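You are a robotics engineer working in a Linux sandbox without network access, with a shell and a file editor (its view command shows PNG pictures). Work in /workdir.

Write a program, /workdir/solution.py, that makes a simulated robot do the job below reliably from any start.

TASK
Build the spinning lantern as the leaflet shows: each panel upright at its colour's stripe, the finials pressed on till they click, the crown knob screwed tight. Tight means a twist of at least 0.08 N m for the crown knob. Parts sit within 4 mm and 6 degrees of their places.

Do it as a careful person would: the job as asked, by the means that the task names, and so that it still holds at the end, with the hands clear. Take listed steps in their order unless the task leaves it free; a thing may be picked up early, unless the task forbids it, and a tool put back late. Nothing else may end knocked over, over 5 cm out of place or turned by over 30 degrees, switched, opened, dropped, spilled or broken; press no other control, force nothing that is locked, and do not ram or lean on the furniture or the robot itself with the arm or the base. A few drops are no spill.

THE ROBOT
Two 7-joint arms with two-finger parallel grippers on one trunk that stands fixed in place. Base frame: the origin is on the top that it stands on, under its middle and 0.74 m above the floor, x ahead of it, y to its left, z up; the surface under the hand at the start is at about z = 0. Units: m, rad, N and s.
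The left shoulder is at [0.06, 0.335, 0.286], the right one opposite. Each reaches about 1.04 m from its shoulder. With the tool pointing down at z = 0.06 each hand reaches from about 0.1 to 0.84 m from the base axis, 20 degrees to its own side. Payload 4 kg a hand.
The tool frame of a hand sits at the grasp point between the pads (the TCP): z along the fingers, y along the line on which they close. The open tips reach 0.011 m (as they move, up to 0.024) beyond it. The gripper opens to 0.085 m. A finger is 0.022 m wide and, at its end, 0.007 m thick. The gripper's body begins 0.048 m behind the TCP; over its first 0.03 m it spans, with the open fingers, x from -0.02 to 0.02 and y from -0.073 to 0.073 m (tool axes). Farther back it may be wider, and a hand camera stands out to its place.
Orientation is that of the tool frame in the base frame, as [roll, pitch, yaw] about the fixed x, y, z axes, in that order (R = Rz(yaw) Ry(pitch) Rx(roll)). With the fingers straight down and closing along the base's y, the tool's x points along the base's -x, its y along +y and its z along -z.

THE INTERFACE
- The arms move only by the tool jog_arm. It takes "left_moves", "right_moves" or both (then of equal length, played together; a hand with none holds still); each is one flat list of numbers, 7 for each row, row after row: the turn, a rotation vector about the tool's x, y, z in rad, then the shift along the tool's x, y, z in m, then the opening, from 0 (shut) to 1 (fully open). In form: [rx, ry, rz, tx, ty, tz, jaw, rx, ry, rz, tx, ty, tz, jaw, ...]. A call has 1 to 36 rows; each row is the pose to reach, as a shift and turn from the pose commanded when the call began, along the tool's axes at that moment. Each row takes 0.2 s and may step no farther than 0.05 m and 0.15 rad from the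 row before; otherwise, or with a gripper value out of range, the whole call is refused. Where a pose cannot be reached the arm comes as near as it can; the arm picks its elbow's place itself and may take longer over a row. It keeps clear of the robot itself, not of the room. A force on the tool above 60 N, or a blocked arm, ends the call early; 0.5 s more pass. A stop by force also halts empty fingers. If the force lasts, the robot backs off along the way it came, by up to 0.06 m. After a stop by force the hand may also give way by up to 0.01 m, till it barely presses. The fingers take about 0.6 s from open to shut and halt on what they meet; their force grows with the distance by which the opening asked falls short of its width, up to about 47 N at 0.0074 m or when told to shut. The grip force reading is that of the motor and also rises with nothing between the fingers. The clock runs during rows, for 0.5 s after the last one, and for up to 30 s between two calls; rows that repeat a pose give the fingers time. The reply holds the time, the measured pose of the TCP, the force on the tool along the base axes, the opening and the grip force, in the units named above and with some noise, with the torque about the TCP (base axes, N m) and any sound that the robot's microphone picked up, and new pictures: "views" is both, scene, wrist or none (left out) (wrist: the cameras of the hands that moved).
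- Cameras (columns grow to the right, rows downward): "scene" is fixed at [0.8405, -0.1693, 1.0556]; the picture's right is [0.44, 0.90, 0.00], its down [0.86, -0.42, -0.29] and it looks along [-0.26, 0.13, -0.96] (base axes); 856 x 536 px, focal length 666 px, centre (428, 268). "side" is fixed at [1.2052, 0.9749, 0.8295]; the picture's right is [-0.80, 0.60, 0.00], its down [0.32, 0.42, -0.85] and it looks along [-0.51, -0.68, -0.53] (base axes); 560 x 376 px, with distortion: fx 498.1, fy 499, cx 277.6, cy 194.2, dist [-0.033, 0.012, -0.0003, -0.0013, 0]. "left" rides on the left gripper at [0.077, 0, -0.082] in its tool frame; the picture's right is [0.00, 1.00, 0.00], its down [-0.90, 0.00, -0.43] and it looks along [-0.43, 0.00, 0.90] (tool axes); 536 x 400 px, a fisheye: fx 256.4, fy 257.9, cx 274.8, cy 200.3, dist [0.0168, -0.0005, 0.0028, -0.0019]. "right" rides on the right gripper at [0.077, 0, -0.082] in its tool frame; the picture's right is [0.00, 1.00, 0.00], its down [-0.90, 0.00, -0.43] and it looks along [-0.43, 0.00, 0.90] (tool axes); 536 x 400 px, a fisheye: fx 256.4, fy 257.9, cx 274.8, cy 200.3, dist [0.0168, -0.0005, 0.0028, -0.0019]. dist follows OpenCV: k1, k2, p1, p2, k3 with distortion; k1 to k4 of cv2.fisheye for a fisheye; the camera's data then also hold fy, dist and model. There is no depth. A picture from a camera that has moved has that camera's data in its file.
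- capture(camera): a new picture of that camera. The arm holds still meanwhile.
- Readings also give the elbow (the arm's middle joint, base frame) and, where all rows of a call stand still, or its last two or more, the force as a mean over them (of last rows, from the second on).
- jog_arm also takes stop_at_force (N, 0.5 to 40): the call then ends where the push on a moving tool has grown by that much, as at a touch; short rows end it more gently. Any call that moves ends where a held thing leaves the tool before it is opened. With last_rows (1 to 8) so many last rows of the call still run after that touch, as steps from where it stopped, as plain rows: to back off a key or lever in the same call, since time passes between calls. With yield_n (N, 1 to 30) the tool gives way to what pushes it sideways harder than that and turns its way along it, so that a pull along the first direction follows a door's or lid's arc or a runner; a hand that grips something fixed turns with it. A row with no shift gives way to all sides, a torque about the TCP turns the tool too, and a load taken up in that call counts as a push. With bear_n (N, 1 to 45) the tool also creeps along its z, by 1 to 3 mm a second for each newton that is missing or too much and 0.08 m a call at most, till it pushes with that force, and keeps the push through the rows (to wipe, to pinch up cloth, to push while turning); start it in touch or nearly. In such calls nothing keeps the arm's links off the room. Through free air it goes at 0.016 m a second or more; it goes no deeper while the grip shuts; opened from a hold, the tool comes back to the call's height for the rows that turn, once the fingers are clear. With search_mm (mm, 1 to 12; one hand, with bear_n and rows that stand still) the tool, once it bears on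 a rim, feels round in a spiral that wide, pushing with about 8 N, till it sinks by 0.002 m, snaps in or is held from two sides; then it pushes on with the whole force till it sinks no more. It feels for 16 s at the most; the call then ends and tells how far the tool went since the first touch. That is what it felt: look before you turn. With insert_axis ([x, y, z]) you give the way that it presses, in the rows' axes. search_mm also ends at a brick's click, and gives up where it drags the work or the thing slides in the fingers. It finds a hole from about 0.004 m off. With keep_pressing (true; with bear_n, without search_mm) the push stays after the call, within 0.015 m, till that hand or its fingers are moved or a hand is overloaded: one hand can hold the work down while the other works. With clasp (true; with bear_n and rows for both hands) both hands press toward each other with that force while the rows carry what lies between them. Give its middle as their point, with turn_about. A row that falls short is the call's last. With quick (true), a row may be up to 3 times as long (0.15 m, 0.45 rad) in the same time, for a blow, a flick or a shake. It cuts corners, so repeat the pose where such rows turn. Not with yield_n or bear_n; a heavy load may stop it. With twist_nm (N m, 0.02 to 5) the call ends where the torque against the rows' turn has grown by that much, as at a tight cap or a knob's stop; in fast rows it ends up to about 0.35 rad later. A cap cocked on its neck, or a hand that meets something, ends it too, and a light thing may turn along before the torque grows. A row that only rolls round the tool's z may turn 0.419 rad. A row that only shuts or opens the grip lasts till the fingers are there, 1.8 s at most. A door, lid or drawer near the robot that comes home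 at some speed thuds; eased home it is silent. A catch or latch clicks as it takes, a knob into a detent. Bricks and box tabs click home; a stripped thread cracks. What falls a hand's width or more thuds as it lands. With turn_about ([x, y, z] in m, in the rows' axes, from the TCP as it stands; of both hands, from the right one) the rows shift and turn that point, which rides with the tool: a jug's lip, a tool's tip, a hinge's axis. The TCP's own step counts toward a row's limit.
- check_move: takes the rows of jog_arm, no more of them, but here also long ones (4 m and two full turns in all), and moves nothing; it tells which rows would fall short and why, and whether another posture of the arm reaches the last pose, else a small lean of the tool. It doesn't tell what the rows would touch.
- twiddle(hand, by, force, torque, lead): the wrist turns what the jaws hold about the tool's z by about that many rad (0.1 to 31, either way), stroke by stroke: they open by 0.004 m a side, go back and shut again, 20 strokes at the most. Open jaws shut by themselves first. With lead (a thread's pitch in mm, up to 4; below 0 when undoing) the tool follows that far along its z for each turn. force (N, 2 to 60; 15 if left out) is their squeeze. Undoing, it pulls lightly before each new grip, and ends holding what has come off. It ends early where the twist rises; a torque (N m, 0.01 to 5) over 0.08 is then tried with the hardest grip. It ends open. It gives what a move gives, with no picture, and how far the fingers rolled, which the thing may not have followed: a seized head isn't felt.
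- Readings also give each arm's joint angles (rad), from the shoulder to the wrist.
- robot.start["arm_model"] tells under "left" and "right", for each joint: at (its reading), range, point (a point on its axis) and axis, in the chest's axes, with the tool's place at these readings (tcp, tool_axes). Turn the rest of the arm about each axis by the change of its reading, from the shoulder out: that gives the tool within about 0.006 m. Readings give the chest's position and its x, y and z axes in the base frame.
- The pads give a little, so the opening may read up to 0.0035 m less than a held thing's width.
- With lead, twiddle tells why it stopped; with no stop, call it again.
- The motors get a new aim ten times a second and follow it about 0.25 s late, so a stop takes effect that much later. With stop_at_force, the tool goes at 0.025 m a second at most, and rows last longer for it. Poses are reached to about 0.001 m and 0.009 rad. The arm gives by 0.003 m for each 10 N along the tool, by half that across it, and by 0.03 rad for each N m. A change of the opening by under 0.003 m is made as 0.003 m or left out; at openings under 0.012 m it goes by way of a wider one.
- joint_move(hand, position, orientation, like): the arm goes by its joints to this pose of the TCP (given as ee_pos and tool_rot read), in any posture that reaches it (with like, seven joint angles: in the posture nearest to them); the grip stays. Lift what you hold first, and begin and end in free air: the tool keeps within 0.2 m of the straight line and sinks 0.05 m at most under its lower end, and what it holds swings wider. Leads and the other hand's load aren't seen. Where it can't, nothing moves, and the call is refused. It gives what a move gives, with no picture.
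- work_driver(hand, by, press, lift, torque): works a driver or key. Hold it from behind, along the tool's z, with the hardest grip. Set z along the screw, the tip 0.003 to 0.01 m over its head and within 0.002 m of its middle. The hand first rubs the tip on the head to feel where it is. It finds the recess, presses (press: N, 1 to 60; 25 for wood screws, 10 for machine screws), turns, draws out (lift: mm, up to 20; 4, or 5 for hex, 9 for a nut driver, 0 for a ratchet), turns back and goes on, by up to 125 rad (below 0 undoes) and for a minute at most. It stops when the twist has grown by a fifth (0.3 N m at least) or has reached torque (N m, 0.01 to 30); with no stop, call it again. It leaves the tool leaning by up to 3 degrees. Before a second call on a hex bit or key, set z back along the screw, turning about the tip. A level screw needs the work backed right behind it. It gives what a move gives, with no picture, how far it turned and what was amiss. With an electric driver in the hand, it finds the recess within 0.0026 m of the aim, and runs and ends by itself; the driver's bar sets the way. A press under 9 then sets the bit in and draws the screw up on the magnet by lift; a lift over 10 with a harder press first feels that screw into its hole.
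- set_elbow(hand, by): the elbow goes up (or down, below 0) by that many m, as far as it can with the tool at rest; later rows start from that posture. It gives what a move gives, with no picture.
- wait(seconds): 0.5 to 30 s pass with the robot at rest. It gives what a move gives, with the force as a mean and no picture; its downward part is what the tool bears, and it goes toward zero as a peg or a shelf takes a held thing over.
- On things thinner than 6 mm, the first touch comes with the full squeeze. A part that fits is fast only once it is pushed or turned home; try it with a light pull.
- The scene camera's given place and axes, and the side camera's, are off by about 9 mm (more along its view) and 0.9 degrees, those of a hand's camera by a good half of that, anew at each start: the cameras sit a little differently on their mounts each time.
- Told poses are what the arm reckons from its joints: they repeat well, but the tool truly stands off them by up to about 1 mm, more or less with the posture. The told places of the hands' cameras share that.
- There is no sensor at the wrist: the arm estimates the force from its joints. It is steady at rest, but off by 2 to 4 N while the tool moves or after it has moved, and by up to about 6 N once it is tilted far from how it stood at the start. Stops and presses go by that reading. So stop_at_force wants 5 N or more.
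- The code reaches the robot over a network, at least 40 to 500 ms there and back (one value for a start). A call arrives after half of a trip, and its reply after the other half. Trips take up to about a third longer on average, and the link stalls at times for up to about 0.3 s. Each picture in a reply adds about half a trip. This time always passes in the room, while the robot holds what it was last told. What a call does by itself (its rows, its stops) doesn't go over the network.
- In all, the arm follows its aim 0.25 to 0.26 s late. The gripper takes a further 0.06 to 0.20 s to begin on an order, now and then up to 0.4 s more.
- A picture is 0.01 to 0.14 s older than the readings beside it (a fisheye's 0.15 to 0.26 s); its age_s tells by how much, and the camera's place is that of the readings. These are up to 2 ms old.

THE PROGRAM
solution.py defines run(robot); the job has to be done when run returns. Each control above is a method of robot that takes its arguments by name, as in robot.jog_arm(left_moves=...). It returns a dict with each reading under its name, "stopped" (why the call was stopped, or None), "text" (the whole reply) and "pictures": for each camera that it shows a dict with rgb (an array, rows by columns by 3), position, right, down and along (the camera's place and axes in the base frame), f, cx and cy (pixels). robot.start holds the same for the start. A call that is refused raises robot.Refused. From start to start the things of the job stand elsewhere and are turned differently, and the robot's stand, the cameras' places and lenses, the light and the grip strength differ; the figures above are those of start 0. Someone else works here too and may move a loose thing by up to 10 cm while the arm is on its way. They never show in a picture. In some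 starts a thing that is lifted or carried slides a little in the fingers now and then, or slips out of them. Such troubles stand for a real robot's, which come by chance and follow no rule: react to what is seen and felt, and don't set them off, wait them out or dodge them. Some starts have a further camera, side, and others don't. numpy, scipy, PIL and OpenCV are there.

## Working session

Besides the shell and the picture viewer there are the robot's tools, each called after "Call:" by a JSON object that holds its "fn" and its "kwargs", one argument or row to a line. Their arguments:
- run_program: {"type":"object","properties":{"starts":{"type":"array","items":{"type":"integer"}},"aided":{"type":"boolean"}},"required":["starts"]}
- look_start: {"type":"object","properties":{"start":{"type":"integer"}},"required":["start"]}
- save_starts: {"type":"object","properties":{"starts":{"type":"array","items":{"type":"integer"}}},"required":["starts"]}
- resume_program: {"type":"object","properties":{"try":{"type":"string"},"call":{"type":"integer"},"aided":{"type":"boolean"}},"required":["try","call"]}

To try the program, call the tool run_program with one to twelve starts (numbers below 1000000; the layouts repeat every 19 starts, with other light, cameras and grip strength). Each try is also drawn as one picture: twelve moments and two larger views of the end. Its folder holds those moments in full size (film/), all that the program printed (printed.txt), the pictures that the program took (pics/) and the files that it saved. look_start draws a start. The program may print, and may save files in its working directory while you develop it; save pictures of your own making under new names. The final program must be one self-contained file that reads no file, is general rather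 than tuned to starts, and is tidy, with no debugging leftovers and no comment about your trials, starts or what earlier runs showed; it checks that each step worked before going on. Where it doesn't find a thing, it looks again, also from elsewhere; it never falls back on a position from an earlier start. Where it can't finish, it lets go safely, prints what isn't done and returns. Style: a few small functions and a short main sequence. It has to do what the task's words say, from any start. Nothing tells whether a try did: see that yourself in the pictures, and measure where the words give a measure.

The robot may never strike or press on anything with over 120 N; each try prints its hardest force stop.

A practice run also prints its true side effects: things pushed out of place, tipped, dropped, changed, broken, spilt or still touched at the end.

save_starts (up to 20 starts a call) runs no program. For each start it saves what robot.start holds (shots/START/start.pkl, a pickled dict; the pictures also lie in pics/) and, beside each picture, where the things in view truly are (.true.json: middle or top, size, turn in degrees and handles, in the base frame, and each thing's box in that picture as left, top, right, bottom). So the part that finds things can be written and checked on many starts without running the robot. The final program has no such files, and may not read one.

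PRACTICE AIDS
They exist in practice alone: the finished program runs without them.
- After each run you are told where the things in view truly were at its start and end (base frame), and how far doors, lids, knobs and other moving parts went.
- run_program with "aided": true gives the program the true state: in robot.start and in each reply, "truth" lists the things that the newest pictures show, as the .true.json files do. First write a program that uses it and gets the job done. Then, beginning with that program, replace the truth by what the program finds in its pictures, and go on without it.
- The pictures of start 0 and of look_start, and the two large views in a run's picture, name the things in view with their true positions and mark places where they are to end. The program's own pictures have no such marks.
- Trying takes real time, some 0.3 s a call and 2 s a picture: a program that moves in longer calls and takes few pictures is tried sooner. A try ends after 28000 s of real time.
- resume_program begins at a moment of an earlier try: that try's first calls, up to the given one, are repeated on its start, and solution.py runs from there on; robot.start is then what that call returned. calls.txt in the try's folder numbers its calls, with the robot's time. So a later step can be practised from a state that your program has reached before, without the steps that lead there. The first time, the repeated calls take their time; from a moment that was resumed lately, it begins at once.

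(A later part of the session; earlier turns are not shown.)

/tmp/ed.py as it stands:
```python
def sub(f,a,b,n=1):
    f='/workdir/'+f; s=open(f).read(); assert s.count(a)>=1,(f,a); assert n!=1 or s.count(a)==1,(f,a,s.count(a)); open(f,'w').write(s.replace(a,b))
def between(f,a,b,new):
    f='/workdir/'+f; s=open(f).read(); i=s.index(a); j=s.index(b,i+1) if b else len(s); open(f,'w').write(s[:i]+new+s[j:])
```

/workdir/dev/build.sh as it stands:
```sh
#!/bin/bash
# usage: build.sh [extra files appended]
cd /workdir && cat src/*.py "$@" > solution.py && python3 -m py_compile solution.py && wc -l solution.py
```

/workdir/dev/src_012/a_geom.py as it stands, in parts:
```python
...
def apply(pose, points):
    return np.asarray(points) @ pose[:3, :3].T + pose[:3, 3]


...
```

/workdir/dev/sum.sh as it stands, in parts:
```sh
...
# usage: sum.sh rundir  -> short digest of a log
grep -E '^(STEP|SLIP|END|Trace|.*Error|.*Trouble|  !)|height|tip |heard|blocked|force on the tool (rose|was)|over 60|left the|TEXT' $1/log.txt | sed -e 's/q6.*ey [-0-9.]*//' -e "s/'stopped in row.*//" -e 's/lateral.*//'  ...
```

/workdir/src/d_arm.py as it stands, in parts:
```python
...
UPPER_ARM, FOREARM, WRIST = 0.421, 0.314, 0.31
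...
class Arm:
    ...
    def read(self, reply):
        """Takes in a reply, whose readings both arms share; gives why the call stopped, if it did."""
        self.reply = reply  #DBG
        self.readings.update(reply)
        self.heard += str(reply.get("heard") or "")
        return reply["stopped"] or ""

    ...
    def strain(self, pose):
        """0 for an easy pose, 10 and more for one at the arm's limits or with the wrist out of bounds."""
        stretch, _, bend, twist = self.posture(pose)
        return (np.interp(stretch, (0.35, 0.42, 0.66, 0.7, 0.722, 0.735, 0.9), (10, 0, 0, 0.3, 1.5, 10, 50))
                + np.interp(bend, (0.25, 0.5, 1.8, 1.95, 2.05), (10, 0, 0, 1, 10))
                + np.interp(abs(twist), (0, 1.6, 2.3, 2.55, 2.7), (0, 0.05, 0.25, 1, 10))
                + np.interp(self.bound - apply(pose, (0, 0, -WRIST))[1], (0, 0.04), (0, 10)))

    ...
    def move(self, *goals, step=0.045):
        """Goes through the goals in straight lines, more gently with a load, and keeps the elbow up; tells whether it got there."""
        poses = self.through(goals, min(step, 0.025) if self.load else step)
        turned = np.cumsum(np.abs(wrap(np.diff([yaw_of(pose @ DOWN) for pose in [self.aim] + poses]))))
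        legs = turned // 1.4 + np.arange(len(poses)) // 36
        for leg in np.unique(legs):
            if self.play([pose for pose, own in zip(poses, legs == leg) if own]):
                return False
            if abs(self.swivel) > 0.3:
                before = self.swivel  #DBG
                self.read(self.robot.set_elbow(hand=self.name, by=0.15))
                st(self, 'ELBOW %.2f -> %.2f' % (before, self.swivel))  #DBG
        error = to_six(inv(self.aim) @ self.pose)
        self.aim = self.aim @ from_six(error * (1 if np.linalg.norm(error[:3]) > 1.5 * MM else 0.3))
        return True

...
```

```bash
cd /workdir && grep -E '^    [rl] #' runs/013_start31/log.txt | sed -e 's/ t [0-9.]* / /' -e 's/gap.*q6/q6/' | cut -c1-170 | head -60
```

```text
    r #1 play11  p [ 0.392  -0.2478  0.3465] err [-0.3 0.1 0.1 | -0.0 0.2 0.1] q6 1.4 q7 1.6 ey -0.35 sw -0.08 tw 1.6  
    r #2 play10  p [ 0.3518 -0.3342  0.3573] err [-0.2 0.1 -0.4 | -0.1 0.1 -0.0] q6 1.4 q7 0.5 ey -0.33 sw 0.03 tw 0.4  
    r #3 play4  p [ 0.3398 -0.3602  0.3597] err [-0.2 0.2 0.3 | 0.2 0.0 0.1] q6 1.5 q7 0.1 ey -0.32 sw 0.04 tw 0.1  
    l #4 play11  p [0.4098 0.3203 0.308 ] err [0.1 0.0 0.1 | 0.0 -0.0 -0.2] q6 1.3 q7 1.7 ey 0.39 sw 0.20 tw -1.8  
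    l #5 play10  p [0.3555 0.3505 0.348 ] err [-0.4 0.6 0.0 | 0.2 0.2 -0.1] q6 1.4 q7 0.5 ey 0.33 sw -0.03 tw -0.5  
    l #6 play4  p [0.3394 0.3601 0.36  ] err [-0.6 -0.1 0.0 | 0.1 0.0 -0.0] q6 1.5 q7 0.2 ey 0.31 sw -0.08 tw -0.1  
    r #8 play11  p [ 0.4461 -0.1561  0.3122] err [0.2 -0.0 0.4 | -0.1 -0.1 -0.4] q6 1.4 q7 0.6 ey -0.35 sw -0.30 tw 0.9  
    r #9 play11  p [0.5635 0.07   0.26  ] err [0.5 -0.2 0.0 | 0.1 0.0 0.0] q6 1.7 q7 1.8 ey -0.17 sw -0.76 tw 2.0  
    r #10 ELBOW -0.76 -> -0.19 p [0.5634 0.0701 0.2595] err [0.6 -0.2 0.5 | 0.1 0.0 0.0] q6 1.6 q7 2.0 ey -0.14 sw -0.19 tw 2.0  
    r #12 play13  p [0.5601 0.0507 0.2196] err [0.3 -0.5 0.4 | 0.2 -0.1 -0.3] q6 1.5 q7 0.8 ey -0.14 sw 0.01 tw 0.7  
    r #14 play11  p [0.5611 0.0686 0.2198] err [-0.1 -0.4 0.1 | 0.1 -0.1 0.0] q6 1.5 q7 -0.5 ey -0.10 sw 0.24 tw -0.6  
    r #15 play10  p [0.5619 0.0881 0.2201] err [-0.2 0.2 -0.1 | 0.3 -0.1 -0.1] q6 1.6 q7 -1.9 ey -0.07 sw 0.45 tw -2.0  
    r #16 ELBOW 0.45 -> 0.41 p [0.5622 0.0879 0.2202] err [0.1 -0.0 -0.2 | 0.3 -0.1 -0.3] q6 1.6 q7 -1.9 ey -0.08 sw 0.41 tw -2.0  
    r #17 play2  p [0.5623 0.0905 0.2202] err [-0.6 -0.1 -0.2 | 0.3 -0.0 -0.2] q6 1.6 q7 -2.0 ey -0.07 sw 0.43 tw -2.2  
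    r #18 ELBOW 0.43 -> 0.30 p [0.5621 0.0905 0.2197] err [-0.6 0.1 0.3 | 0.2 -0.0 -0.2] q6 1.6 q7 -2.1 ey -0.09 sw 0.30 tw -2.2  
    r #20 play12  p [0.5271 0.0715 0.2014] err [-0.3 0.4 0.4 | 0.1 -0.0 -0.1] q6 1.4 q7 -0.8 ey -0.12 sw 0.07 tw -0.8  
    r #21 play2  p [0.524  0.0701 0.2002] err [0.0 -0.1 -0.2 | 0.1 0.1 0.1] q6 1.4 q7 -0.7 ey -0.13 sw 0.05 tw -0.7  
    r #23 play4  p [0.524  0.0697 0.1095] err [0.0 0.3 0.5 | 0.0 0.0 0.1] q6 1.1 q7 -0.7 ey -0.11 sw 0.05 tw -0.7  
    r #25 play4  p [0.5241 0.0693 0.2003] err [0.1 0.7 -0.3 | 0.1 0.1 0.1] q6 1.4 q7 -0.7 ey -0.13 sw 0.05 tw -0.7  
    r #26 play8  p [ 0.6396 -0.1202  0.2199] err [-0.4 0.2 0.1 | 0.1 0.0 0.1] q6 1.4 q7 -0.3 ey -0.22 sw 0.05 tw -0.4  
    r #28 play7  p [ 0.4995 -0.1195  0.2203] err [-0.5 -0.5 -0.3 | 0.1 0.1 0.1] q6 1.2 q7 -0.4 ey -0.24 sw 0.03 tw -0.5  
    r #30 play8  p [ 0.5002 -0.3203  0.2205] err [0.2 0.3 -0.5 | -0.1 0.0 -0.1] q6 1.1 q7 0.0 ey -0.32 sw 0.04 tw -0.0  
    r #32 play7  p [ 0.6409 -0.3199  0.2192] err [0.9 -0.1 0.8 | -0.1 -0.2 -0.1] q6 1.3 q7 0.1 ey -0.31 sw 0.09 tw -0.0  
    l #34 play11  p [0.4419 0.2255 0.3127] err [0.4 -0.0 -0.1 | -0.3 -0.2 -0.0] q6 1.4 q7 0.7 ey 0.39 sw 0.35 tw -1.0  
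    l #35 ELBOW 0.35 -> 0.25 p [0.4415 0.226  0.3129] err [-0.2 0.2 -0.3 | -0.1 -0.1 -0.3] q6 1.4 q7 0.8 ey 0.37 sw 0.25 tw -1.0  
    l #36 play11  p [0.5551 0.0768 0.2601] err [-0.1 -0.1 -0.1 | -0.1 -0.1 -0.0] q6 1.5 q7 1.8 ey 0.32 sw 0.69 tw -2.2  
    l #37 ELBOW 0.69 -> 0.22 p [0.5549 0.0772 0.2605] err [-0.0 0.3 -0.5 | -0.1 -0.1 -0.1] q6 1.4 q7 2.1 ey 0.25 sw 0.22 tw -2.2  
    l #39 play13  p [0.5515 0.0959 0.2203] err [0.7 0.1 -0.3 | 0.0 0.1 0.0] q6 1.3 q7 1.0 ey 0.23 sw 0.00 tw -0.9  
    l #41 play11  p [0.5525 0.0793 0.2199] err [0.1 -0.7 0.2 | -0.2 -0.0 -0.3] q6 1.3 q7 -0.2 ey 0.18 sw -0.21 tw 0.4  
    l #42 play10  p [0.5532 0.0598 0.2193] err [0.9 -0.2 0.7 | 0.2 -0.1 -0.1] q6 1.4 q7 -1.5 ey 0.12 sw -0.47 tw 1.8  
    l #43 ELBOW -0.47 -> -0.20 p [0.5532 0.0592 0.2201] err [0.3 -0.0 -0.1 | 0.1 -0.2 0.1] q6 1.3 q7 -1.7 ey 0.17 sw -0.20 tw 1.8  
    l #44 play2  p [0.5531 0.0575 0.2201] err [0.5 -0.2 -0.1 | 0.1 -0.2 -0.1] q6 1.3 q7 -1.8 ey 0.17 sw -0.22 tw 2.0  
    l #46 play12  p [0.5182 0.0754 0.2021] err [-0.2 -0.4 -0.3 | 0.1 -0.1 -0.2] q6 1.2 q7 -0.6 ey 0.22 sw 0.00 tw 0.7  
    l #47 play2  p [0.5149 0.0772 0.2006] err [-0.1 -0.3 -0.6 | 0.0 -0.0 -0.2] q6 1.2 q7 -0.5 ey 0.22 sw 0.02 tw 0.5  
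    l #49 play4  p [0.5153 0.0769 0.1095] err [0.3 -0.0 0.5 | 0.1 -0.1 -0.2] q6 0.9 q7 -0.5 ey 0.20 sw 0.02 tw 0.5  
    l #51 play4  p [0.5148 0.077  0.2005] err [-0.2 -0.1 -0.5 | -0.1 0.2 0.3] q6 1.2 q7 -0.5 ey 0.22 sw 0.02 tw 0.5  
    l #52 play8  p [0.6402 0.2199 0.2201] err [0.2 0.1 -0.1 | -0.1 0.1 -0.1] q6 1.4 q7 -0.2 ey 0.28 sw 0.01 tw 0.2  
    l #54 play7  p [0.4995 0.2201 0.2201] err [-0.5 -0.1 -0.1 | -0.1 0.1 -0.1] q6 1.1 q7 -0.2 ey 0.29 sw 0.01 tw 0.3  
    l #56 play8  p [0.5    0.4401 0.2198] err [0.0 -0.1 0.2 | -0.1 0.0 -0.0] q6 1.1 q7 0.3 ey 0.37 sw -0.02 tw -0.2  
    l #58 play7  p [0.6406 0.4398 0.2199] err [0.6 0.2 0.1 | 0.0 0.0 -0.0] q6 1.4 q7 0.2 ey 0.38 sw -0.03 tw -0.2  
    r #60 play11  p [ 0.7081 -0.122   0.0961] err [0.2 0.1 0.1 | 0.1 0.0 -0.1] q6 1.1 q7 -0.2 ey -0.21 sw 0.09 tw -0.3  
    r #62 play2  p [ 0.7079 -0.1233  0.0832] err [0.4 -0.4 -0.4 | -0.1 -0.0 0.0] q6 1.1 q7 -0.2 ey -0.21 sw 0.09 tw -0.3  
    r #63 play9 {'stop_at_force': 8} p [ 0.7075 -0.1224  0.0421] err [-0.1 0.1 -0.0 | -0.1 -0.0 0.0] q6 1.0 q7 -0.2 ey -0.21 sw 0.08 tw -0.3  
    r #64 play1  p [ 0.7076 -0.1224  0.0421] err [0.0 0.1 -0.0 | -0.1 -0.0 0.0] q6 1.0 q7 -0.2 ey -0.21 sw 0.08 tw -0.3  
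    r #65 play7  p [ 0.7078 -0.1237  0.0825] err [0.2 0.1 0.2 | -0.1 -0.0 0.0] q6 1.1 q7 -0.2 ey -0.21 sw 0.09 tw -0.3  
    r #66 play20  p [0.5127 0.1052 0.0894] err [-0.5 0.2 0.9 | -0.2 -0.1 -0.1] q6 0.5 q7 -1.1 ey -0.03 sw 0.38 tw -1.6  
    r #67 ELBOW 0.38 -> 0.15 p [0.5126 0.1053 0.0898] err [-0.4 0.1 0.5 | -0.1 -0.1 -0.1] q6 0.6 q7 -1.4 ey -0.06 sw 0.15 tw -1.6  
    r #69 play7  p [0.5473 0.1049 0.0801] err [-0.3 0.1 -0.4 | 0.3 -0.2 0.1] q6 0.6 q7 -1.3 ey -0.06 sw 0.14 tw -1.5  
    r #70 play15 {'stop_at_force': 8} p [0.5485 0.1051 0.0541] err [0.7 -0.1 0.3 | 0.0 0.2 0.1] q6 0.5 q7 -1.4 ey -0.04 sw 0.17 tw -1.6 TOUCH row 15 {'stopped in row 15 (
    r #71 play1  p [0.5485 0.1052 0.054 ] err [0.7 -0.2 0.4 | 0.0 0.2 0.1] q6 0.5 q7 -1.4 ey -0.04 sw 0.17 tw -1.6  
    r #72 play4  p [0.5477 0.1049 0.1016] err [0.0 0.1 -0.1 | 0.2 0.2 0.1] q6 0.6 q7 -1.3 ey -0.07 sw 0.13 tw -1.5  
    r #74 play15  p [ 0.6307 -0.0676  0.0985] err [0.0 -0.1 -0.8 | -0.0 -0.3 0.0] q6 1.2 q7 0.6 ey -0.28 sw -0.52 tw 0.9  
    r #75 ELBOW -0.52 -> -0.10 p [ 0.6307 -0.0674  0.0988] err [0.2 -0.1 -1.1 | -0.1 -0.3 0.1] q6 1.1 q7 0.9 ey -0.21 sw -0.10 tw 0.9  
    r #76 play17  p [ 0.7135 -0.2405  0.0946] err [0.0 -0.5 -0.7 | 0.4 -0.0 -0.0] q6 1.3 q7 2.3 ey -0.29 sw -0.26 tw 2.4  
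    r #78 play2  p [ 0.7171 -0.2338  0.0846] err [-0.0 0.0 -1.0 | 0.2 0.0 0.3] q6 1.3 q7 2.2 ey -0.28 sw -0.26 tw 2.3  
    r #79 play9 {'stop_at_force': 8} p [ 0.7145 -0.2401  0.04  ] err [-0.6 0.0 -0.1 | 0.2 0.0 0.3] q6 1.2 q7 2.2 ey -0.29 sw -0.25 tw 2.3  
    r #80 play1  p [ 0.7143 -0.2399  0.0403] err [-0.4 0.1 -0.4 | 0.2 -0.1 -0.2] q6 1.2 q7 2.2 ey -0.29 sw -0.25 tw 2.3  
    r #81 play7  p [ 0.7174 -0.234   0.0845] err [-0.4 0.0 -0.8 | 0.2 -0.1 -0.2] q6 1.3 q7 2.3 ey -0.28 sw -0.26 tw 2.4  
    r #82 play19  p [0.5749 0.0271 0.0931] err [-0.2 -0.8 0.3 | -0.1 -0.3 -0.0] q6 1.1 q7 1.3 ey -0.10 sw -0.10 tw 1.4  
    r #84 play7  p [0.5508 0.0528 0.0779] err [0.3 0.3 -0.4 | 0.2 0.0 -0.1] q6 1.1 q7 1.3 ey -0.09 sw -0.11 tw 1.3  
```

```bash
cd /workdir && python3 - <<'EOF'
exec(open('/tmp/ed.py').read())
sub('src/d_arm.py','''+ np.interp(self.bound - apply(pose, (0, 0, -WRIST))[1], (0, 0.04), (0, 10)))''','''+ np.interp(self.bound - apply(pose, (0, 0, -WRIST))[1] + 0.1 * max(0, twist), (-0.07, 0, 0.04), (0, 0.6, 10)))''')
sub('src/d_arm.py','''10 and more for one at the arm's limits or with the wrist out of bounds."""''','''10 and more for one at the arm's limits or out of bounds; twisting swings the elbow out."""''')
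sub('src/d_arm.py','turned // 1.4','turned // 1.1')
sub('src/d_arm.py','abs(self.swivel) > 0.3','abs(self.swivel) > 0.28')
sub('dev/seg.sh',"q6 \\(.*\\) q7 \\(.*\\) ey [-0-9.]*/q \\1 \\2/","q6 \\(.*\\) q7 \\(.*\\) ey [-0-9.]* sw \\([-0-9.]*\\) tw [-0-9.]*/q \\1 \\2 \\3/")
sub('dev/sum.sh',"s/q6.*ey [-0-9.]*//","s/q6.*tw [-0-9.]*//")
EOF
dev/build.sh dev/dbg.py && python3 dev/mock.py 12:31 0 13 2>&1 | tail -22; grep PICK /tmp/mock/log.txt | cut -c1-100
```

```text
1389 solution.py
   watch right [ 518. -113.  189.] strain 0.01 room 64 along 0.94 wrist y -0.15
spindle cpu 1.9 sim 31
   watch left [466. 266. 214.] strain 0.01 room 92 along 0.95 wrist y 0.39
drum cpu 1.3 sim 33
   watch left [466. 266. 214.] strain 0.01 room 94 along 0.95 wrist y 0.39
vane wheel cpu 1.2 sim 26
   watch right [ 572. -201.  191.] strain 0.00 room 90 along 0.99 wrist y -0.27
post cpu 1.8 sim 32
   watch right [632. -93. 191.] strain 0.00 room 89 along 0.99 wrist y -0.16
post cpu 1.9 sim 25
   watch right [ 462. -200.  191.] strain 0.00 room 88 along 0.99 wrist y -0.27
post cpu 1.9 sim 25
   watch right [522. -92. 191.] strain 0.00 room 89 along 0.99 wrist y -0.16
post cpu 2.1 sim 24
   watch left [465. 211. 223.] strain 0.00 room 77 along 0.90 wrist y 0.34
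blue panel cpu 2.9 sim 36
   watch left [619. 249. 223.] strain 0.23 room 74 along 0.56 wrist y 0.34
green panel cpu 3.2 sim 36
   watch left [610. 299. 220.] strain 0.02 room 65 along 0.96 wrist y 0.39
yellow panel cpu 3.4 sim 36
   watch left [466. 201. 286.] strain 0.11 room 71 along 0.76 wrist y 0.23
red panel cpu 3.7 sim 41
PICK tea light right cost 1.80 grip [-7.8 0.0 36.0 | 173.9 -0.0 46.6] at [700.5 -122.1 6.6 | -0.5 26
PICK tea light right cost 2.00 grip [-3.8 3.8 36.0 | 157.2 -65.1 27.7] at [709.6 -243.8 4.0 | 1.9 15
PICK spindle left cost 0.68 grip [0.0 -0.0 92.5 | -178.5 23.5 0.0] at [564.9 216.4 8.0 | 0.5 0.1 -4.
PICK drum right cost 0.39 grip [-0.0 -2.0 43.3 | -122.0 -122.0 -10.7] at [627.3 -63.4 5.4 | -11.1 -0
PICK vane wheel right cost 0.34 grip [-2.5 1.4 36.0 | 170.8 -45.8 14.9] at [478.5 -102.3 8.8 | 0.7 1
PICK post left cost 0.20 grip [-2.8 0.0 127.9 | 179.3 -0.0 15.7] at [669.2 219.5 10.0 | 0.0 0.0 2.2]
PICK post left cost 0.09 grip [0.0 -0.0 126.4 | -180.0 0.0 0.0] at [617.6 217.8 10.0 | 0.0 0.0 2.2] 
PICK post left cost 0.03 grip [0.0 -0.0 126.4 | -180.0 0.0 0.0] at [513.1 213.6 10.0 | 0.0 0.0 2.2] 
PICK post left cost 0.02 grip [0.0 -0.0 126.4 | -180.0 0.0 0.0] at [461.2 211.5 10.0 | 0.0 0.0 2.2] 
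PICK blue panel right cost 1.20 grip [0.0 20.0 104.4 | -127.3 127.3 0.0] at [478.6 -274.6 8.0 | 0.4 
PICK green panel right cost 1.14 grip [0.0 20.0 104.4 | -127.3 127.3 0.0] at [535.8 -275.7 8.0 | 0.0
PICK yellow panel right cost 1.60 grip [0.0 22.9 106.0 | 122.0 -122.0 10.7] at [593.9 -275.9 8.0 | 0
PICK red panel right cost 1.91 grip [0.0 25.6 106.7 | 116.4 116.4 -20.5] at [652.3 -276.2 8.0 | -0.3
```

Call:
{"fn": "run_program", "kwargs": {
  "starts": [19,23,26,33,34,35,36,37,21,29,31,44]
}}

```text
start 19: the program ran to its end; ended at 1064 s after 459 calls; force stops 0; side effects: none; picture: runs/014_start19/film.png
truly, at the start (base frame, m): lantern plinth middle [0.578, -0.002, 0.013], turned -10.0 degrees; battery tea light middle [0.665, -0.22, 0.019], turned 90.0 degrees; battery tea light middle [0.707, -0.144, 0.015], turned 28.0 degrees; lantern spindle middle [0.534, 0.158, 0.068], turned 89.0 degrees; picture drum middle [0.588, -0.147, 0.028], turned -58.0 degrees; vane wheel middle [0.487, -0.19, 0.018], turned 90.0 degrees; grooved post middle [0.638, 0.156, 0.082], turned 89.0 degrees; grooved post middle [0.586, 0.157, 0.082], turned 89.0 degrees; grooved post middle [0.482, 0.16, 0.082], turned 89.0 degrees; grooved post middle [0.43, 0.161, 0.082], turned 89.0 degrees; red lantern panel middle [0.65, -0.325, 0.061], turned 90.0 degrees; yellow lantern panel middle [0.592, -0.325, 0.061], turned 90.0 degrees; green lantern panel middle [0.534, -0.325, 0.061], turned 90.0 degrees; blue lantern panel middle [0.476, -0.325, 0.061], turned 90.0 degrees; roof frame middle [0.482, 0.391, 0.023], turned -143.0 degrees; corner finial middle [0.641, 0.216, 0.019], turned 89.0 degrees
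truly, at the end (base frame, m): lantern plinth middle [0.578, -0.002, 0.013], turned -10.0 degrees; battery tea light middle [0.606, -0.006, 0.029], turned 177.0 degrees; battery tea light middle [0.551, 0.003, 0.029], turned 19.0 degrees; lantern spindle middle [0.579, -0.002, 0.068], turned 16.0 degrees; picture drum middle [0.579, -0.002, 0.091], turned -37.0 degrees; vane wheel middle [0.578, -0.003, 0.121], turned 102.0 degrees; grooved post middle [0.623, -0.066, 0.081], turned 80.0 degrees; grooved post middle [0.642, 0.043, 0.081], turned 80.0 degrees; grooved post middle [0.515, -0.047, 0.081], turned 81.0 degrees; grooved post middle [0.533, 0.061, 0.081], turned 82.0 degrees; red lantern panel middle [0.569, -0.057, 0.079], turned 170.0 degrees; yellow lantern panel middle [0.632, -0.012, 0.079], turned -100.0 degrees; green lantern panel middle [0.587, 0.053, 0.079], turned 170.0 degrees; blue lantern panel middle [0.524, 0.007, 0.079], turned -100.0 degrees; roof frame middle [0.578, -0.002, 0.151], turned 81.0 degrees; corner finial middle [0.642, 0.042, 0.153], turned 80.0 degrees

start 23: the program ran to its end; ended at 658 s after 313 calls; force stops 0; side effects: none; picture: runs/014_start23/film.png
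truly, at the start (base frame, m): lantern plinth middle [0.502, 0.002, 0.013], turned 179.0 degrees; battery tea light middle [0.681, -0.216, 0.019], turned -13.0 degrees; battery tea light middle [0.693, -0.388, 0.019], turned -105.0 degrees; lantern spindle middle [0.563, 0.162, 0.068], turned 97.0 degrees; picture drum middle [0.637, -0.044, 0.02], turned -147.0 degrees; vane wheel middle [0.487, -0.19, 0.018], turned 90.0 degrees; grooved post middle [0.666, 0.174, 0.082], turned 97.0 degrees; grooved post middle [0.615, 0.168, 0.082], turned 97.0 degrees; grooved post middle [0.511, 0.156, 0.082], turned 97.0 degrees; grooved post middle [0.46, 0.15, 0.082], turned 97.0 degrees; red lantern panel middle [0.65, -0.325, 0.061], turned 90.0 degrees; yellow lantern panel middle [0.592, -0.325, 0.061], turned 90.0 degrees; green lantern panel middle [0.534, -0.325, 0.061], turned 90.0 degrees; blue lantern panel middle [0.476, -0.325, 0.061], turned 90.0 degrees; roof frame middle [0.491, 0.299, 0.023], turned 97.0 degrees; corner finial middle [0.639, 0.234, 0.016], turned -116.0 degrees
truly, at the end (base frame, m): lantern plinth middle [0.502, 0.002, 0.013], turned 179.0 degrees; battery tea light middle [0.474, 0.002, 0.029], turned 5.0 degrees; battery tea light middle [0.53, 0.002, 0.029], turned -42.0 degrees; lantern spindle middle [0.502, 0.002, 0.068], turned 24.0 degrees; picture drum middle [0.502, 0.002, 0.091], turned -123.0 degrees; vane wheel middle [0.501, 0.002, 0.121], turned 112.0 degrees; grooved post middle [0.555, -0.055, 0.081], turned 89.0 degrees; grooved post middle [0.448, 0.058, 0.081], turned 89.0 degrees; grooved post middle [0.446, -0.049, 0.081], turned 179.0 degrees; grooved post middle [0.558, 0.056, 0.081], turned 89.0 degrees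; red lantern panel middle [0.65, -0.325, 0.061], turned 90.0 degrees; yellow lantern panel middle [0.592, -0.325, 0.061], turned 90.0 degrees; green lantern panel middle [0.478, -0.084, 0.043], turned -160.0 degrees; blue lantern panel middle [0.557, 0.0, 0.079], turned -91.0 degrees; roof frame middle [0.491, 0.299, 0.023], turned 97.0 degrees; corner finial middle [0.636, 0.236, 0.016], turned 150.0 degrees
Not done: no green panel was found

start 26: the program ran to its end; ended at 1031 s after 439 calls; force stops 0; side effects: none; picture: runs/014_start26/film.png
truly, at the start (base frame, m): lantern plinth middle [0.534, 0.061, 0.013], turned -23.0 degrees; battery tea light middle [0.697, -0.208, 0.016], turned -35.0 degrees; battery tea light middle [0.683, -0.116, 0.019], turned 99.0 degrees; lantern spindle middle [0.555, 0.222, 0.068], turned 91.0 degrees; picture drum middle [0.581, -0.139, 0.028], turned 90.0 degrees; vane wheel middle [0.46, -0.111, 0.018], turned 47.0 degrees; grooved post middle [0.659, 0.223, 0.082], turned 91.0 degrees; grooved post middle [0.607, 0.223, 0.082], turned 91.0 degrees; grooved post middle [0.503, 0.221, 0.082], turned 91.0 degrees; grooved post middle [0.451, 0.221, 0.082], turned 91.0 degrees; red lantern panel middle [0.644, -0.274, 0.061], turned 90.0 degrees; yellow lantern panel middle [0.586, -0.274, 0.061], turned 90.0 degrees; green lantern panel middle [0.528, -0.273, 0.061], turned 90.0 degrees; blue lantern panel middle [0.47, -0.273, 0.061], turned 90.0 degrees; roof frame middle [0.472, 0.377, 0.023], turned -151.0 degrees; corner finial middle [0.66, 0.283, 0.019], turned 91.0 degrees
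truly, at the end (base frame, m): lantern plinth middle [0.534, 0.061, 0.013], turned -24.0 degrees; battery tea light middle [0.509, 0.073, 0.029], turned -27.0 degrees; battery tea light middle [0.561, 0.05, 0.029], turned 149.0 degrees; lantern spindle middle [0.534, 0.061, 0.068], turned 105.0 degrees; picture drum middle [0.535, 0.061, 0.091], turned 93.0 degrees; vane wheel middle [0.534, 0.061, 0.121], turned 103.0 degrees; grooved post middle [0.506, 0.134, 0.081], turned 66.0 degrees; grooved post middle [0.562, -0.012, 0.081], turned 66.0 degrees; grooved post middle [0.607, 0.089, 0.081], turned 66.0 degrees; grooved post middle [0.461, 0.033, 0.081], turned 66.0 degrees; red lantern panel middle [0.512, 0.011, 0.079], turned 156.0 degrees; yellow lantern panel middle [0.585, 0.039, 0.079], turned -114.0 degrees; green lantern panel middle [0.556, 0.112, 0.079], turned 156.0 degrees; blue lantern panel middle [0.484, 0.083, 0.079], turned -114.0 degrees; roof frame middle [0.534, 0.061, 0.151], turned 157.0 degrees; corner finial middle [0.562, -0.012, 0.153], turned 57.0 degrees

start 33: the program ran to its end; ended at 1042 s after 436 calls; force stops 0; side effects: none; picture: runs/014_start33/film.png
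truly, at the start (base frame, m): lantern plinth middle [0.546, 0.014, 0.013], turned -7.0 degrees; battery tea light middle [0.693, -0.232, 0.019], turned -177.0 degrees; battery tea light middle [0.703, -0.17, 0.019], turned 43.0 degrees; lantern spindle middle [0.557, 0.168, 0.068], turned 88.0 degrees; picture drum middle [0.612, -0.173, 0.028], turned -177.0 degrees; vane wheel middle [0.513, -0.144, 0.018], turned -165.0 degrees; grooved post middle [0.661, 0.165, 0.082], turned 88.0 degrees; grooved post middle [0.609, 0.166, 0.082], turned 88.0 degrees; grooved post middle [0.505, 0.169, 0.082], turned 88.0 degrees; grooved post middle [0.453, 0.171, 0.082], turned 88.0 degrees; red lantern panel middle [0.683, -0.32, 0.061], turned 89.0 degrees; yellow lantern panel middle [0.625, -0.319, 0.061], turned 89.0 degrees; green lantern panel middle [0.567, -0.318, 0.061], turned 89.0 degrees; blue lantern panel middle [0.509, -0.316, 0.061], turned 89.0 degrees; roof frame middle [0.48, 0.359, 0.023], turned -144.0 degrees; corner finial middle [0.664, 0.225, 0.019], turned 88.0 degrees
truly, at the end (base frame, m): lantern plinth middle [0.546, 0.014, 0.013], turned -7.0 degrees; battery tea light middle [0.518, 0.018, 0.029], turned -80.0 degrees; battery tea light middle [0.574, 0.011, 0.029], turned 66.0 degrees; lantern spindle middle [0.546, 0.014, 0.068], turned 73.0 degrees; picture drum middle [0.546, 0.015, 0.091], turned -143.0 degrees; vane wheel middle [0.545, 0.015, 0.121], turned -152.0 degrees; grooved post middle [0.593, -0.047, 0.081], turned 83.0 degrees; grooved post middle [0.484, -0.033, 0.081], turned 83.0 degrees; grooved post middle [0.607, 0.062, 0.081], turned 83.0 degrees; grooved post middle [0.498, 0.076, 0.081], turned 83.0 degrees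; red lantern panel middle [0.538, -0.04, 0.079], turned 172.0 degrees; yellow lantern panel middle [0.6, 0.007, 0.079], turned -98.0 degrees; green lantern panel middle [0.553, 0.069, 0.079], turned 173.0 degrees; blue lantern panel middle [0.49, 0.022, 0.079], turned -97.0 degrees; roof frame middle [0.545, 0.014, 0.151], turned 173.0 degrees; corner finial middle [0.593, -0.047, 0.153], turned 65.0 degrees

start 34: the program ran to its end; ended at 989 s after 424 calls; force stops 0; side effects: none; picture: runs/014_start34/film.png
truly, at the start (base frame, m): lantern plinth middle [0.57, 0.019, 0.013], turned 165.0 degrees; battery tea light middle [0.695, -0.384, 0.015], turned 20.0 degrees; battery tea light middle [0.67, -0.186, 0.019], turned 22.0 degrees; lantern spindle middle [0.552, 0.168, 0.068], turned 88.0 degrees; picture drum middle [0.594, -0.136, 0.028], turned -138.0 degrees; vane wheel middle [0.495, -0.141, 0.018], turned 162.0 degrees; grooved post middle [0.656, 0.164, 0.082], turned 88.0 degrees; grooved post middle [0.604, 0.166, 0.082], turned 88.0 degrees; grooved post middle [0.5, 0.169, 0.082], turned 88.0 degrees; grooved post middle [0.448, 0.171, 0.082], turned 88.0 degrees; red lantern panel middle [0.642, -0.325, 0.061], turned 87.0 degrees; yellow lantern panel middle [0.584, -0.322, 0.061], turned 87.0 degrees; green lantern panel middle [0.526, -0.319, 0.061], turned 87.0 degrees; blue lantern panel middle [0.468, -0.316, 0.061], turned 87.0 degrees; roof frame middle [0.51, 0.364, 0.023], turned 70.0 degrees; corner finial middle [0.659, 0.224, 0.019], turned 88.0 degrees
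truly, at the end (base frame, m): lantern plinth middle [0.57, 0.019, 0.013], turned 165.0 degrees; battery tea light middle [0.597, 0.012, 0.029], turned -2.0 degrees; battery tea light middle [0.543, 0.026, 0.029], turned 39.0 degrees; lantern spindle middle [0.57, 0.019, 0.068], turned 94.0 degrees; picture drum middle [0.571, 0.019, 0.091], turned -140.0 degrees; vane wheel middle [0.57, 0.019, 0.121], turned 171.0 degrees; grooved post middle [0.609, -0.048, 0.081], turned 77.0 degrees; grooved post middle [0.637, 0.058, 0.081], turned 77.0 degrees; grooved post middle [0.503, -0.021, 0.081], turned 77.0 degrees; grooved post middle [0.53, 0.086, 0.081], turned 75.0 degrees; red lantern panel middle [0.583, 0.073, 0.079], turned 166.0 degrees; yellow lantern panel middle [0.516, 0.033, 0.079], turned -105.0 degrees; green lantern panel middle [0.556, -0.034, 0.079], turned 165.0 degrees; blue lantern panel middle [0.623, 0.005, 0.079], turned -105.0 degrees; roof frame middle [0.569, 0.02, 0.151], turned -15.0 degrees; corner finial middle [0.502, -0.021, 0.153], turned 68.0 degrees

start 35: the program ran to its end; ended at 1085 s after 454 calls; force stops 0; side effects: none; picture: runs/014_start35/film.png
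truly, at the start (base frame, m): lantern plinth middle [0.499, 0.002, 0.013], turned 103.0 degrees; battery tea light middle [0.647, -0.403, 0.011], turned -113.0 degrees; battery tea light middle [0.705, -0.23, 0.015], turned -89.0 degrees; lantern spindle middle [0.563, 0.162, 0.068], turned 89.0 degrees; picture drum middle [0.582, -0.142, 0.028], turned -16.0 degrees; vane wheel middle [0.486, -0.153, 0.018], turned 159.0 degrees; grooved post middle [0.667, 0.159, 0.082], turned 89.0 degrees; grooved post middle [0.615, 0.161, 0.082], turned 89.0 degrees; grooved post middle [0.511, 0.163, 0.082], turned 89.0 degrees; grooved post middle [0.459, 0.165, 0.082], turned 89.0 degrees; red lantern panel middle [0.648, -0.318, 0.061], turned 89.0 degrees; yellow lantern panel middle [0.59, -0.318, 0.061], turned 89.0 degrees; green lantern panel middle [0.532, -0.317, 0.061], turned 89.0 degrees; blue lantern panel middle [0.474, -0.316, 0.061], turned 89.0 degrees; roof frame middle [0.483, 0.337, 0.023], turned 104.0 degrees; corner finial middle [0.656, 0.224, 0.016], turned -94.0 degrees
truly, at the end (base frame, m): lantern plinth middle [0.499, 0.002, 0.013], turned 102.0 degrees; battery tea light middle [0.506, -0.025, 0.029], turned -17.0 degrees; battery tea light middle [0.494, 0.029, 0.029], turned -99.0 degrees; lantern spindle middle [0.499, 0.002, 0.068], turned 77.0 degrees; picture drum middle [0.5, 0.002, 0.091], turned -4.0 degrees; vane wheel middle [0.499, 0.002, 0.121], turned -173.0 degrees; grooved post middle [0.434, 0.044, 0.081], turned 12.0 degrees; grooved post middle [0.565, -0.04, 0.081], turned 12.0 degrees; grooved post middle [0.457, -0.063, 0.081], turned 14.0 degrees; grooved post middle [0.541, 0.068, 0.081], turned 102.0 degrees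; red lantern panel middle [0.553, 0.014, 0.079], turned -78.0 degrees; yellow lantern panel middle [0.488, 0.056, 0.079], turned -169.0 degrees; green lantern panel middle [0.445, -0.009, 0.079], turned -78.0 degrees; blue lantern panel middle [0.51, -0.052, 0.079], turned -169.0 degrees; roof frame middle [0.499, 0.003, 0.151], turned 102.0 degrees; corner finial middle [0.541, 0.068, 0.153], turned 80.0 degrees

start 36: the program ran to its end; ended at 481 s after 273 calls; force stops 0; side effects: none; picture: runs/014_start36/film.png
truly, at the start (base frame, m): lantern plinth middle [0.498, -0.002, 0.013], turned 90.0 degrees; battery tea light middle [0.693, -0.253, 0.019], turned -31.0 degrees; battery tea light middle [0.675, -0.162, 0.019], turned 0.0 degrees; lantern spindle middle [0.572, 0.164, 0.068], turned 94.0 degrees; picture drum middle [0.587, -0.19, 0.028], turned 90.0 degrees; vane wheel middle [0.448, -0.142, 0.018], turned -159.0 degrees; grooved post middle [0.676, 0.172, 0.082], turned 94.0 degrees; grooved post middle [0.624, 0.168, 0.082], turned 94.0 degrees; grooved post middle [0.521, 0.161, 0.082], turned 94.0 degrees; grooved post middle [0.469, 0.157, 0.082], turned 94.0 degrees; red lantern panel middle [0.65, -0.325, 0.061], turned 90.0 degrees; yellow lantern panel middle [0.592, -0.325, 0.061], turned 90.0 degrees; green lantern panel middle [0.534, -0.325, 0.061], turned 90.0 degrees; blue lantern panel middle [0.476, -0.325, 0.061], turned 90.0 degrees; roof frame middle [0.486, 0.347, 0.023], turned -73.0 degrees; corner finial middle [0.669, 0.214, 0.016], turned -173.0 degrees
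truly, at the end (base frame, m): lantern plinth middle [0.498, -0.002, 0.013], turned 90.0 degrees; battery tea light middle [0.498, -0.03, 0.029], turned -56.0 degrees; battery tea light middle [0.497, 0.026, 0.029], turned 14.0 degrees; lantern spindle middle [0.498, -0.001, 0.068], turned -162.0 degrees; picture drum middle [0.498, -0.001, 0.091], turned 115.0 degrees; vane wheel middle [0.498, -0.002, 0.121], turned -156.0 degrees; grooved post middle [0.442, 0.053, 0.081], turned 91.0 degrees; grooved post middle [0.443, -0.057, 0.081], turned 0.0 degrees; grooved post middle [0.553, -0.056, 0.081], turned 91.0 degrees; grooved post middle [0.552, 0.054, 0.081], turned 90.0 degrees; red lantern panel middle [0.65, -0.325, 0.061], turned 90.0 degrees; yellow lantern panel middle [0.592, -0.325, 0.061], turned 90.0 degrees; green lantern panel middle [0.538, -0.325, 0.06], turned 90.0 degrees; blue lantern panel middle [0.477, -0.323, 0.03], turned 90.0 degrees; roof frame middle [0.486, 0.347, 0.023], turned -73.0 degrees; corner finial middle [0.67, 0.21, 0.016], turned -82.0 degrees
Not done: no blue panel was found

start 37: the program ran to its end; ended at 1134 s after 477 calls; force stops 0; side effects: none; picture: runs/014_start37/film.png
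truly, at the start (base frame, m): lantern plinth middle [0.493, 0.022, 0.013], turned 101.0 degrees; battery tea light middle [0.622, -0.217, 0.019], turned -172.0 degrees; battery tea light middle [0.559, -0.233, 0.019], turned 95.0 degrees; lantern spindle middle [0.565, 0.17, 0.068], turned 90.0 degrees; picture drum middle [0.649, -0.081, 0.02], turned -4.0 degrees; vane wheel middle [0.505, -0.148, 0.018], turned 44.0 degrees; grooved post middle [0.669, 0.17, 0.082], turned 90.0 degrees; grooved post middle [0.617, 0.17, 0.082], turned 90.0 degrees; grooved post middle [0.513, 0.17, 0.082], turned 90.0 degrees; grooved post middle [0.461, 0.17, 0.082], turned 90.0 degrees; red lantern panel middle [0.65, -0.325, 0.061], turned 90.0 degrees; yellow lantern panel middle [0.592, -0.325, 0.061], turned 90.0 degrees; green lantern panel middle [0.534, -0.325, 0.061], turned 90.0 degrees; blue lantern panel middle [0.476, -0.325, 0.061], turned 90.0 degrees; roof frame middle [0.466, 0.333, 0.023], turned 87.0 degrees; corner finial middle [0.67, 0.23, 0.019], turned 90.0 degrees
truly, at the end (base frame, m): lantern plinth middle [0.493, 0.022, 0.013], turned 101.0 degrees; battery tea light middle [0.488, 0.049, 0.029], turned 133.0 degrees; battery tea light middle [0.498, -0.005, 0.029], turned -107.0 degrees; lantern spindle middle [0.493, 0.022, 0.068], turned 24.0 degrees; picture drum middle [0.492, 0.022, 0.091], turned 20.0 degrees; vane wheel middle [0.493, 0.022, 0.121], turned 49.0 degrees; grooved post middle [0.557, -0.022, 0.081], turned 13.0 degrees; grooved post middle [0.429, 0.066, 0.081], turned 12.0 degrees; grooved post middle [0.449, -0.042, 0.081], turned 11.0 degrees; grooved post middle [0.537, 0.086, 0.081], turned 101.0 degrees; red lantern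 panel middle [0.547, 0.033, 0.079], turned -80.0 degrees; yellow lantern panel middle [0.483, 0.077, 0.079], turned -170.0 degrees; green lantern panel middle [0.439, 0.013, 0.079], turned -80.0 degrees; blue lantern panel middle [0.503, -0.032, 0.079], turned -170.0 degrees; roof frame middle [0.493, 0.023, 0.151], turned 11.0 degrees; corner finial middle [0.449, -0.042, 0.153], turned 61.0 degrees

start 21: the program ran to its end; ended at 1033 s after 443 calls; force stops 0; side effects: none; picture: runs/014_start21/film.png
truly, at the start (base frame, m): lantern plinth middle [0.605, 0.013, 0.013], turned 18.0 degrees; battery tea light middle [0.704, -0.327, 0.016], turned -134.0 degrees; battery tea light middle [0.683, -0.226, 0.019], turned 95.0 degrees; lantern spindle middle [0.547, 0.165, 0.068], turned 89.0 degrees; picture drum middle [0.587, -0.19, 0.028], turned 90.0 degrees; vane wheel middle [0.501, -0.176, 0.018], turned 71.0 degrees; grooved post middle [0.651, 0.163, 0.082], turned 89.0 degrees; grooved post middle [0.599, 0.164, 0.082], turned 89.0 degrees; grooved post middle [0.495, 0.166, 0.082], turned 89.0 degrees; grooved post middle [0.443, 0.167, 0.082], turned 89.0 degrees; red lantern panel middle [0.65, -0.325, 0.061], turned 90.0 degrees; yellow lantern panel middle [0.592, -0.325, 0.061], turned 90.0 degrees; green lantern panel middle [0.534, -0.325, 0.061], turned 90.0 degrees; blue lantern panel middle [0.476, -0.325, 0.061], turned 90.0 degrees; roof frame middle [0.468, 0.355, 0.023], turned -79.0 degrees; corner finial middle [0.653, 0.223, 0.019], turned 89.0 degrees
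truly, at the end (base frame, m): lantern plinth middle [0.605, 0.013, 0.013], turned 18.0 degrees; battery tea light middle [0.578, 0.004, 0.029], turned -64.0 degrees; battery tea light middle [0.632, 0.022, 0.029], turned -168.0 degrees; lantern spindle middle [0.605, 0.013, 0.068], turned 29.0 degrees; picture drum middle [0.605, 0.013, 0.091], turned 117.0 degrees; vane wheel middle [0.605, 0.013, 0.121], turned 147.0 degrees; grooved post middle [0.674, -0.023, 0.081], turned 20.0 degrees; grooved post middle [0.569, -0.056, 0.081], turned 19.0 degrees; grooved post middle [0.641, 0.082, 0.081], turned 108.0 degrees; grooved post middle [0.535, 0.049, 0.081], turned 18.0 degrees; red lantern panel middle [0.622, -0.04, 0.079], turned -162.0 degrees; yellow lantern panel middle [0.657, 0.03, 0.079], turned -72.0 degrees; green lantern panel middle [0.589, 0.066, 0.079], turned -162.0 degrees; blue lantern panel middle [0.552, -0.003, 0.079], turned -72.0 degrees; roof frame middle [0.605, 0.013, 0.151], turned 17.0 degrees; corner finial middle [0.569, -0.056, 0.153], turned 65.0 degrees

start 29: the program ran to its end; ended at 1014 s after 430 calls; force stops 0; side effects: none; picture: runs/014_start29/film.png
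truly, at the start (base frame, m): lantern plinth middle [0.552, 0.107, 0.013], turned -82.0 degrees; battery tea light middle [0.712, -0.179, 0.014], turned 100.0 degrees; battery tea light middle [0.665, -0.058, 0.019], turned 90.0 degrees; lantern spindle middle [0.556, 0.269, 0.068], turned 93.0 degrees; picture drum middle [0.587, -0.09, 0.028], turned 90.0 degrees; vane wheel middle [0.482, -0.052, 0.018], turned -124.0 degrees; grooved post middle [0.66, 0.275, 0.082], turned 93.0 degrees; grooved post middle [0.608, 0.272, 0.082], turned 93.0 degrees; grooved post middle [0.504, 0.267, 0.082], turned 93.0 degrees; grooved post middle [0.452, 0.264, 0.082], turned 93.0 degrees; red lantern panel middle [0.65, -0.225, 0.061], turned 90.0 degrees; yellow lantern panel middle [0.592, -0.225, 0.061], turned 90.0 degrees; green lantern panel middle [0.534, -0.225, 0.061], turned 90.0 degrees; blue lantern panel middle [0.476, -0.225, 0.061], turned 90.0 degrees; roof frame middle [0.459, 0.475, 0.023], turned 71.0 degrees; corner finial middle [0.658, 0.335, 0.019], turned 93.0 degrees
truly, at the end (base frame, m): lantern plinth middle [0.552, 0.107, 0.013], turned -82.0 degrees; battery tea light middle [0.549, 0.136, 0.029], turned -174.0 degrees; battery tea light middle [0.556, 0.079, 0.029], turned 107.0 degrees; lantern spindle middle [0.551, 0.107, 0.068], turned 79.0 degrees; picture drum middle [0.552, 0.108, 0.091], turned 111.0 degrees; vane wheel middle [0.551, 0.108, 0.121], turned -77.0 degrees; grooved post middle [0.613, 0.06, 0.081], turned 97.0 degrees; grooved post middle [0.599, 0.169, 0.081], turned 98.0 degrees; grooved post middle [0.504, 0.045, 0.081], turned 99.0 degrees; grooved post middle [0.49, 0.155, 0.081], turned 98.0 degrees; red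 lantern panel middle [0.497, 0.101, 0.079], turned -83.0 degrees; yellow lantern panel middle [0.558, 0.053, 0.079], turned -173.0 degrees; green lantern panel middle [0.606, 0.115, 0.079], turned -83.0 degrees; blue lantern panel middle [0.545, 0.162, 0.079], turned -173.0 degrees; roof frame middle [0.551, 0.108, 0.151], turned 8.0 degrees; corner finial middle [0.49, 0.155, 0.153], turned 62.0 degrees

start 31: the program ran to its end; ended at 1122 s after 494 calls; force stops 0; side effects: none; picture: runs/014_start31/film.png
truly, at the start (base frame, m): lantern plinth middle [0.555, 0.077, 0.013], turned 89.0 degrees; battery tea light middle [0.705, -0.122, 0.016], turned -44.0 degrees; battery tea light middle [0.712, -0.243, 0.014], turned 155.0 degrees; lantern spindle middle [0.565, 0.216, 0.068], turned 92.0 degrees; picture drum middle [0.627, -0.059, 0.025], turned -104.0 degrees; vane wheel middle [0.478, -0.103, 0.018], turned -52.0 degrees; grooved post middle [0.669, 0.22, 0.082], turned 92.0 degrees; grooved post middle [0.617, 0.218, 0.082], turned 92.0 degrees; grooved post middle [0.513, 0.214, 0.082], turned 92.0 degrees; grooved post middle [0.461, 0.212, 0.082], turned 92.0 degrees; red lantern panel middle [0.65, -0.275, 0.061], turned 90.0 degrees; yellow lantern panel middle [0.592, -0.275, 0.061], turned 90.0 degrees; green lantern panel middle [0.534, -0.275, 0.061], turned 90.0 degrees; blue lantern panel middle [0.476, -0.275, 0.061], turned 90.0 degrees; roof frame middle [0.461, 0.394, 0.023], turned -168.0 degrees; corner finial middle [0.643, 0.258, 0.016], turned 60.0 degrees
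truly, at the end (base frame, m): lantern plinth middle [0.555, 0.077, 0.013], turned 89.0 degrees; battery tea light middle [0.555, 0.105, 0.029], turned -46.0 degrees; battery tea light middle [0.555, 0.049, 0.029], turned -95.0 degrees; lantern spindle middle [0.554, 0.076, 0.068], turned 96.0 degrees; picture drum middle [0.555, 0.077, 0.091], turned -136.0 degrees; vane wheel middle [0.555, 0.076, 0.121], turned 23.0 degrees; grooved post middle [0.501, 0.133, 0.081], turned 89.0 degrees; grooved post middle [0.609, 0.021, 0.081], turned 90.0 degrees; grooved post middle [0.499, 0.022, 0.081], turned 89.0 degrees; grooved post middle [0.611, 0.131, 0.081], turned 90.0 degrees; red lantern panel middle [0.61, 0.076, 0.079], turned -91.0 degrees; yellow lantern panel middle [0.555, 0.132, 0.079], turned 179.0 degrees; green lantern panel middle [0.5, 0.078, 0.079], turned -91.0 degrees; blue lantern panel middle [0.555, 0.021, 0.079], turned 179.0 degrees; roof frame middle [0.555, 0.077, 0.151], turned 179.0 degrees; corner finial middle [0.501, 0.133, 0.153], turned 33.0 degrees

start 44: the program ran to its end; ended at 1181 s after 456 calls; force stops 0; side effects: none; picture: runs/014_start44/film.png
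truly, at the start (base frame, m): lantern plinth middle [0.556, 0.081, 0.013], turned 177.0 degrees; battery tea light middle [0.704, -0.33, 0.016], turned 43.0 degrees; battery tea light middle [0.567, -0.186, 0.019], turned 36.0 degrees; lantern spindle middle [0.565, 0.22, 0.068], turned 90.0 degrees; picture drum middle [0.592, -0.118, 0.028], turned 161.0 degrees; vane wheel middle [0.463, -0.113, 0.018], turned -22.0 degrees; grooved post middle [0.669, 0.22, 0.082], turned 90.0 degrees; grooved post middle [0.617, 0.22, 0.082], turned 90.0 degrees; grooved post middle [0.513, 0.22, 0.082], turned 90.0 degrees; grooved post middle [0.461, 0.22, 0.082], turned 90.0 degrees; red lantern panel middle [0.65, -0.275, 0.061], turned 90.0 degrees; yellow lantern panel middle [0.592, -0.275, 0.061], turned 90.0 degrees; green lantern panel middle [0.534, -0.275, 0.061], turned 90.0 degrees; blue lantern panel middle [0.476, -0.275, 0.061], turned 90.0 degrees; roof frame middle [0.544, 0.434, 0.023], turned -85.0 degrees; corner finial middle [0.67, 0.28, 0.019], turned 90.0 degrees
truly, at the end (base frame, m): lantern plinth middle [0.556, 0.081, 0.013], turned 177.0 degrees; battery tea light middle [0.585, 0.08, 0.029], turned 53.0 degrees; battery tea light middle [0.528, 0.083, 0.029], turned -121.0 degrees; lantern spindle middle [0.556, 0.082, 0.068], turned 31.0 degrees; picture drum middle [0.556, 0.082, 0.091], turned 173.0 degrees; vane wheel middle [0.556, 0.081, 0.121], turned -17.0 degrees; grooved post middle [0.504, 0.139, 0.081], turned 87.0 degrees; grooved post middle [0.608, 0.024, 0.081], turned 88.0 degrees; grooved post middle [0.613, 0.134, 0.081], turned 87.0 degrees; grooved post middle [0.498, 0.029, 0.081], turned 89.0 degrees; red lantern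 panel middle [0.559, 0.137, 0.079], turned 177.0 degrees; yellow lantern panel middle [0.501, 0.085, 0.079], turned -93.0 degrees; green lantern panel middle [0.553, 0.026, 0.079], turned 177.0 degrees; blue lantern panel middle [0.611, 0.078, 0.079], turned -93.0 degrees; roof frame middle [0.556, 0.082, 0.151], turned -92.0 degrees; corner finial middle [0.613, 0.134, 0.153], turned 76.0 degrees
```

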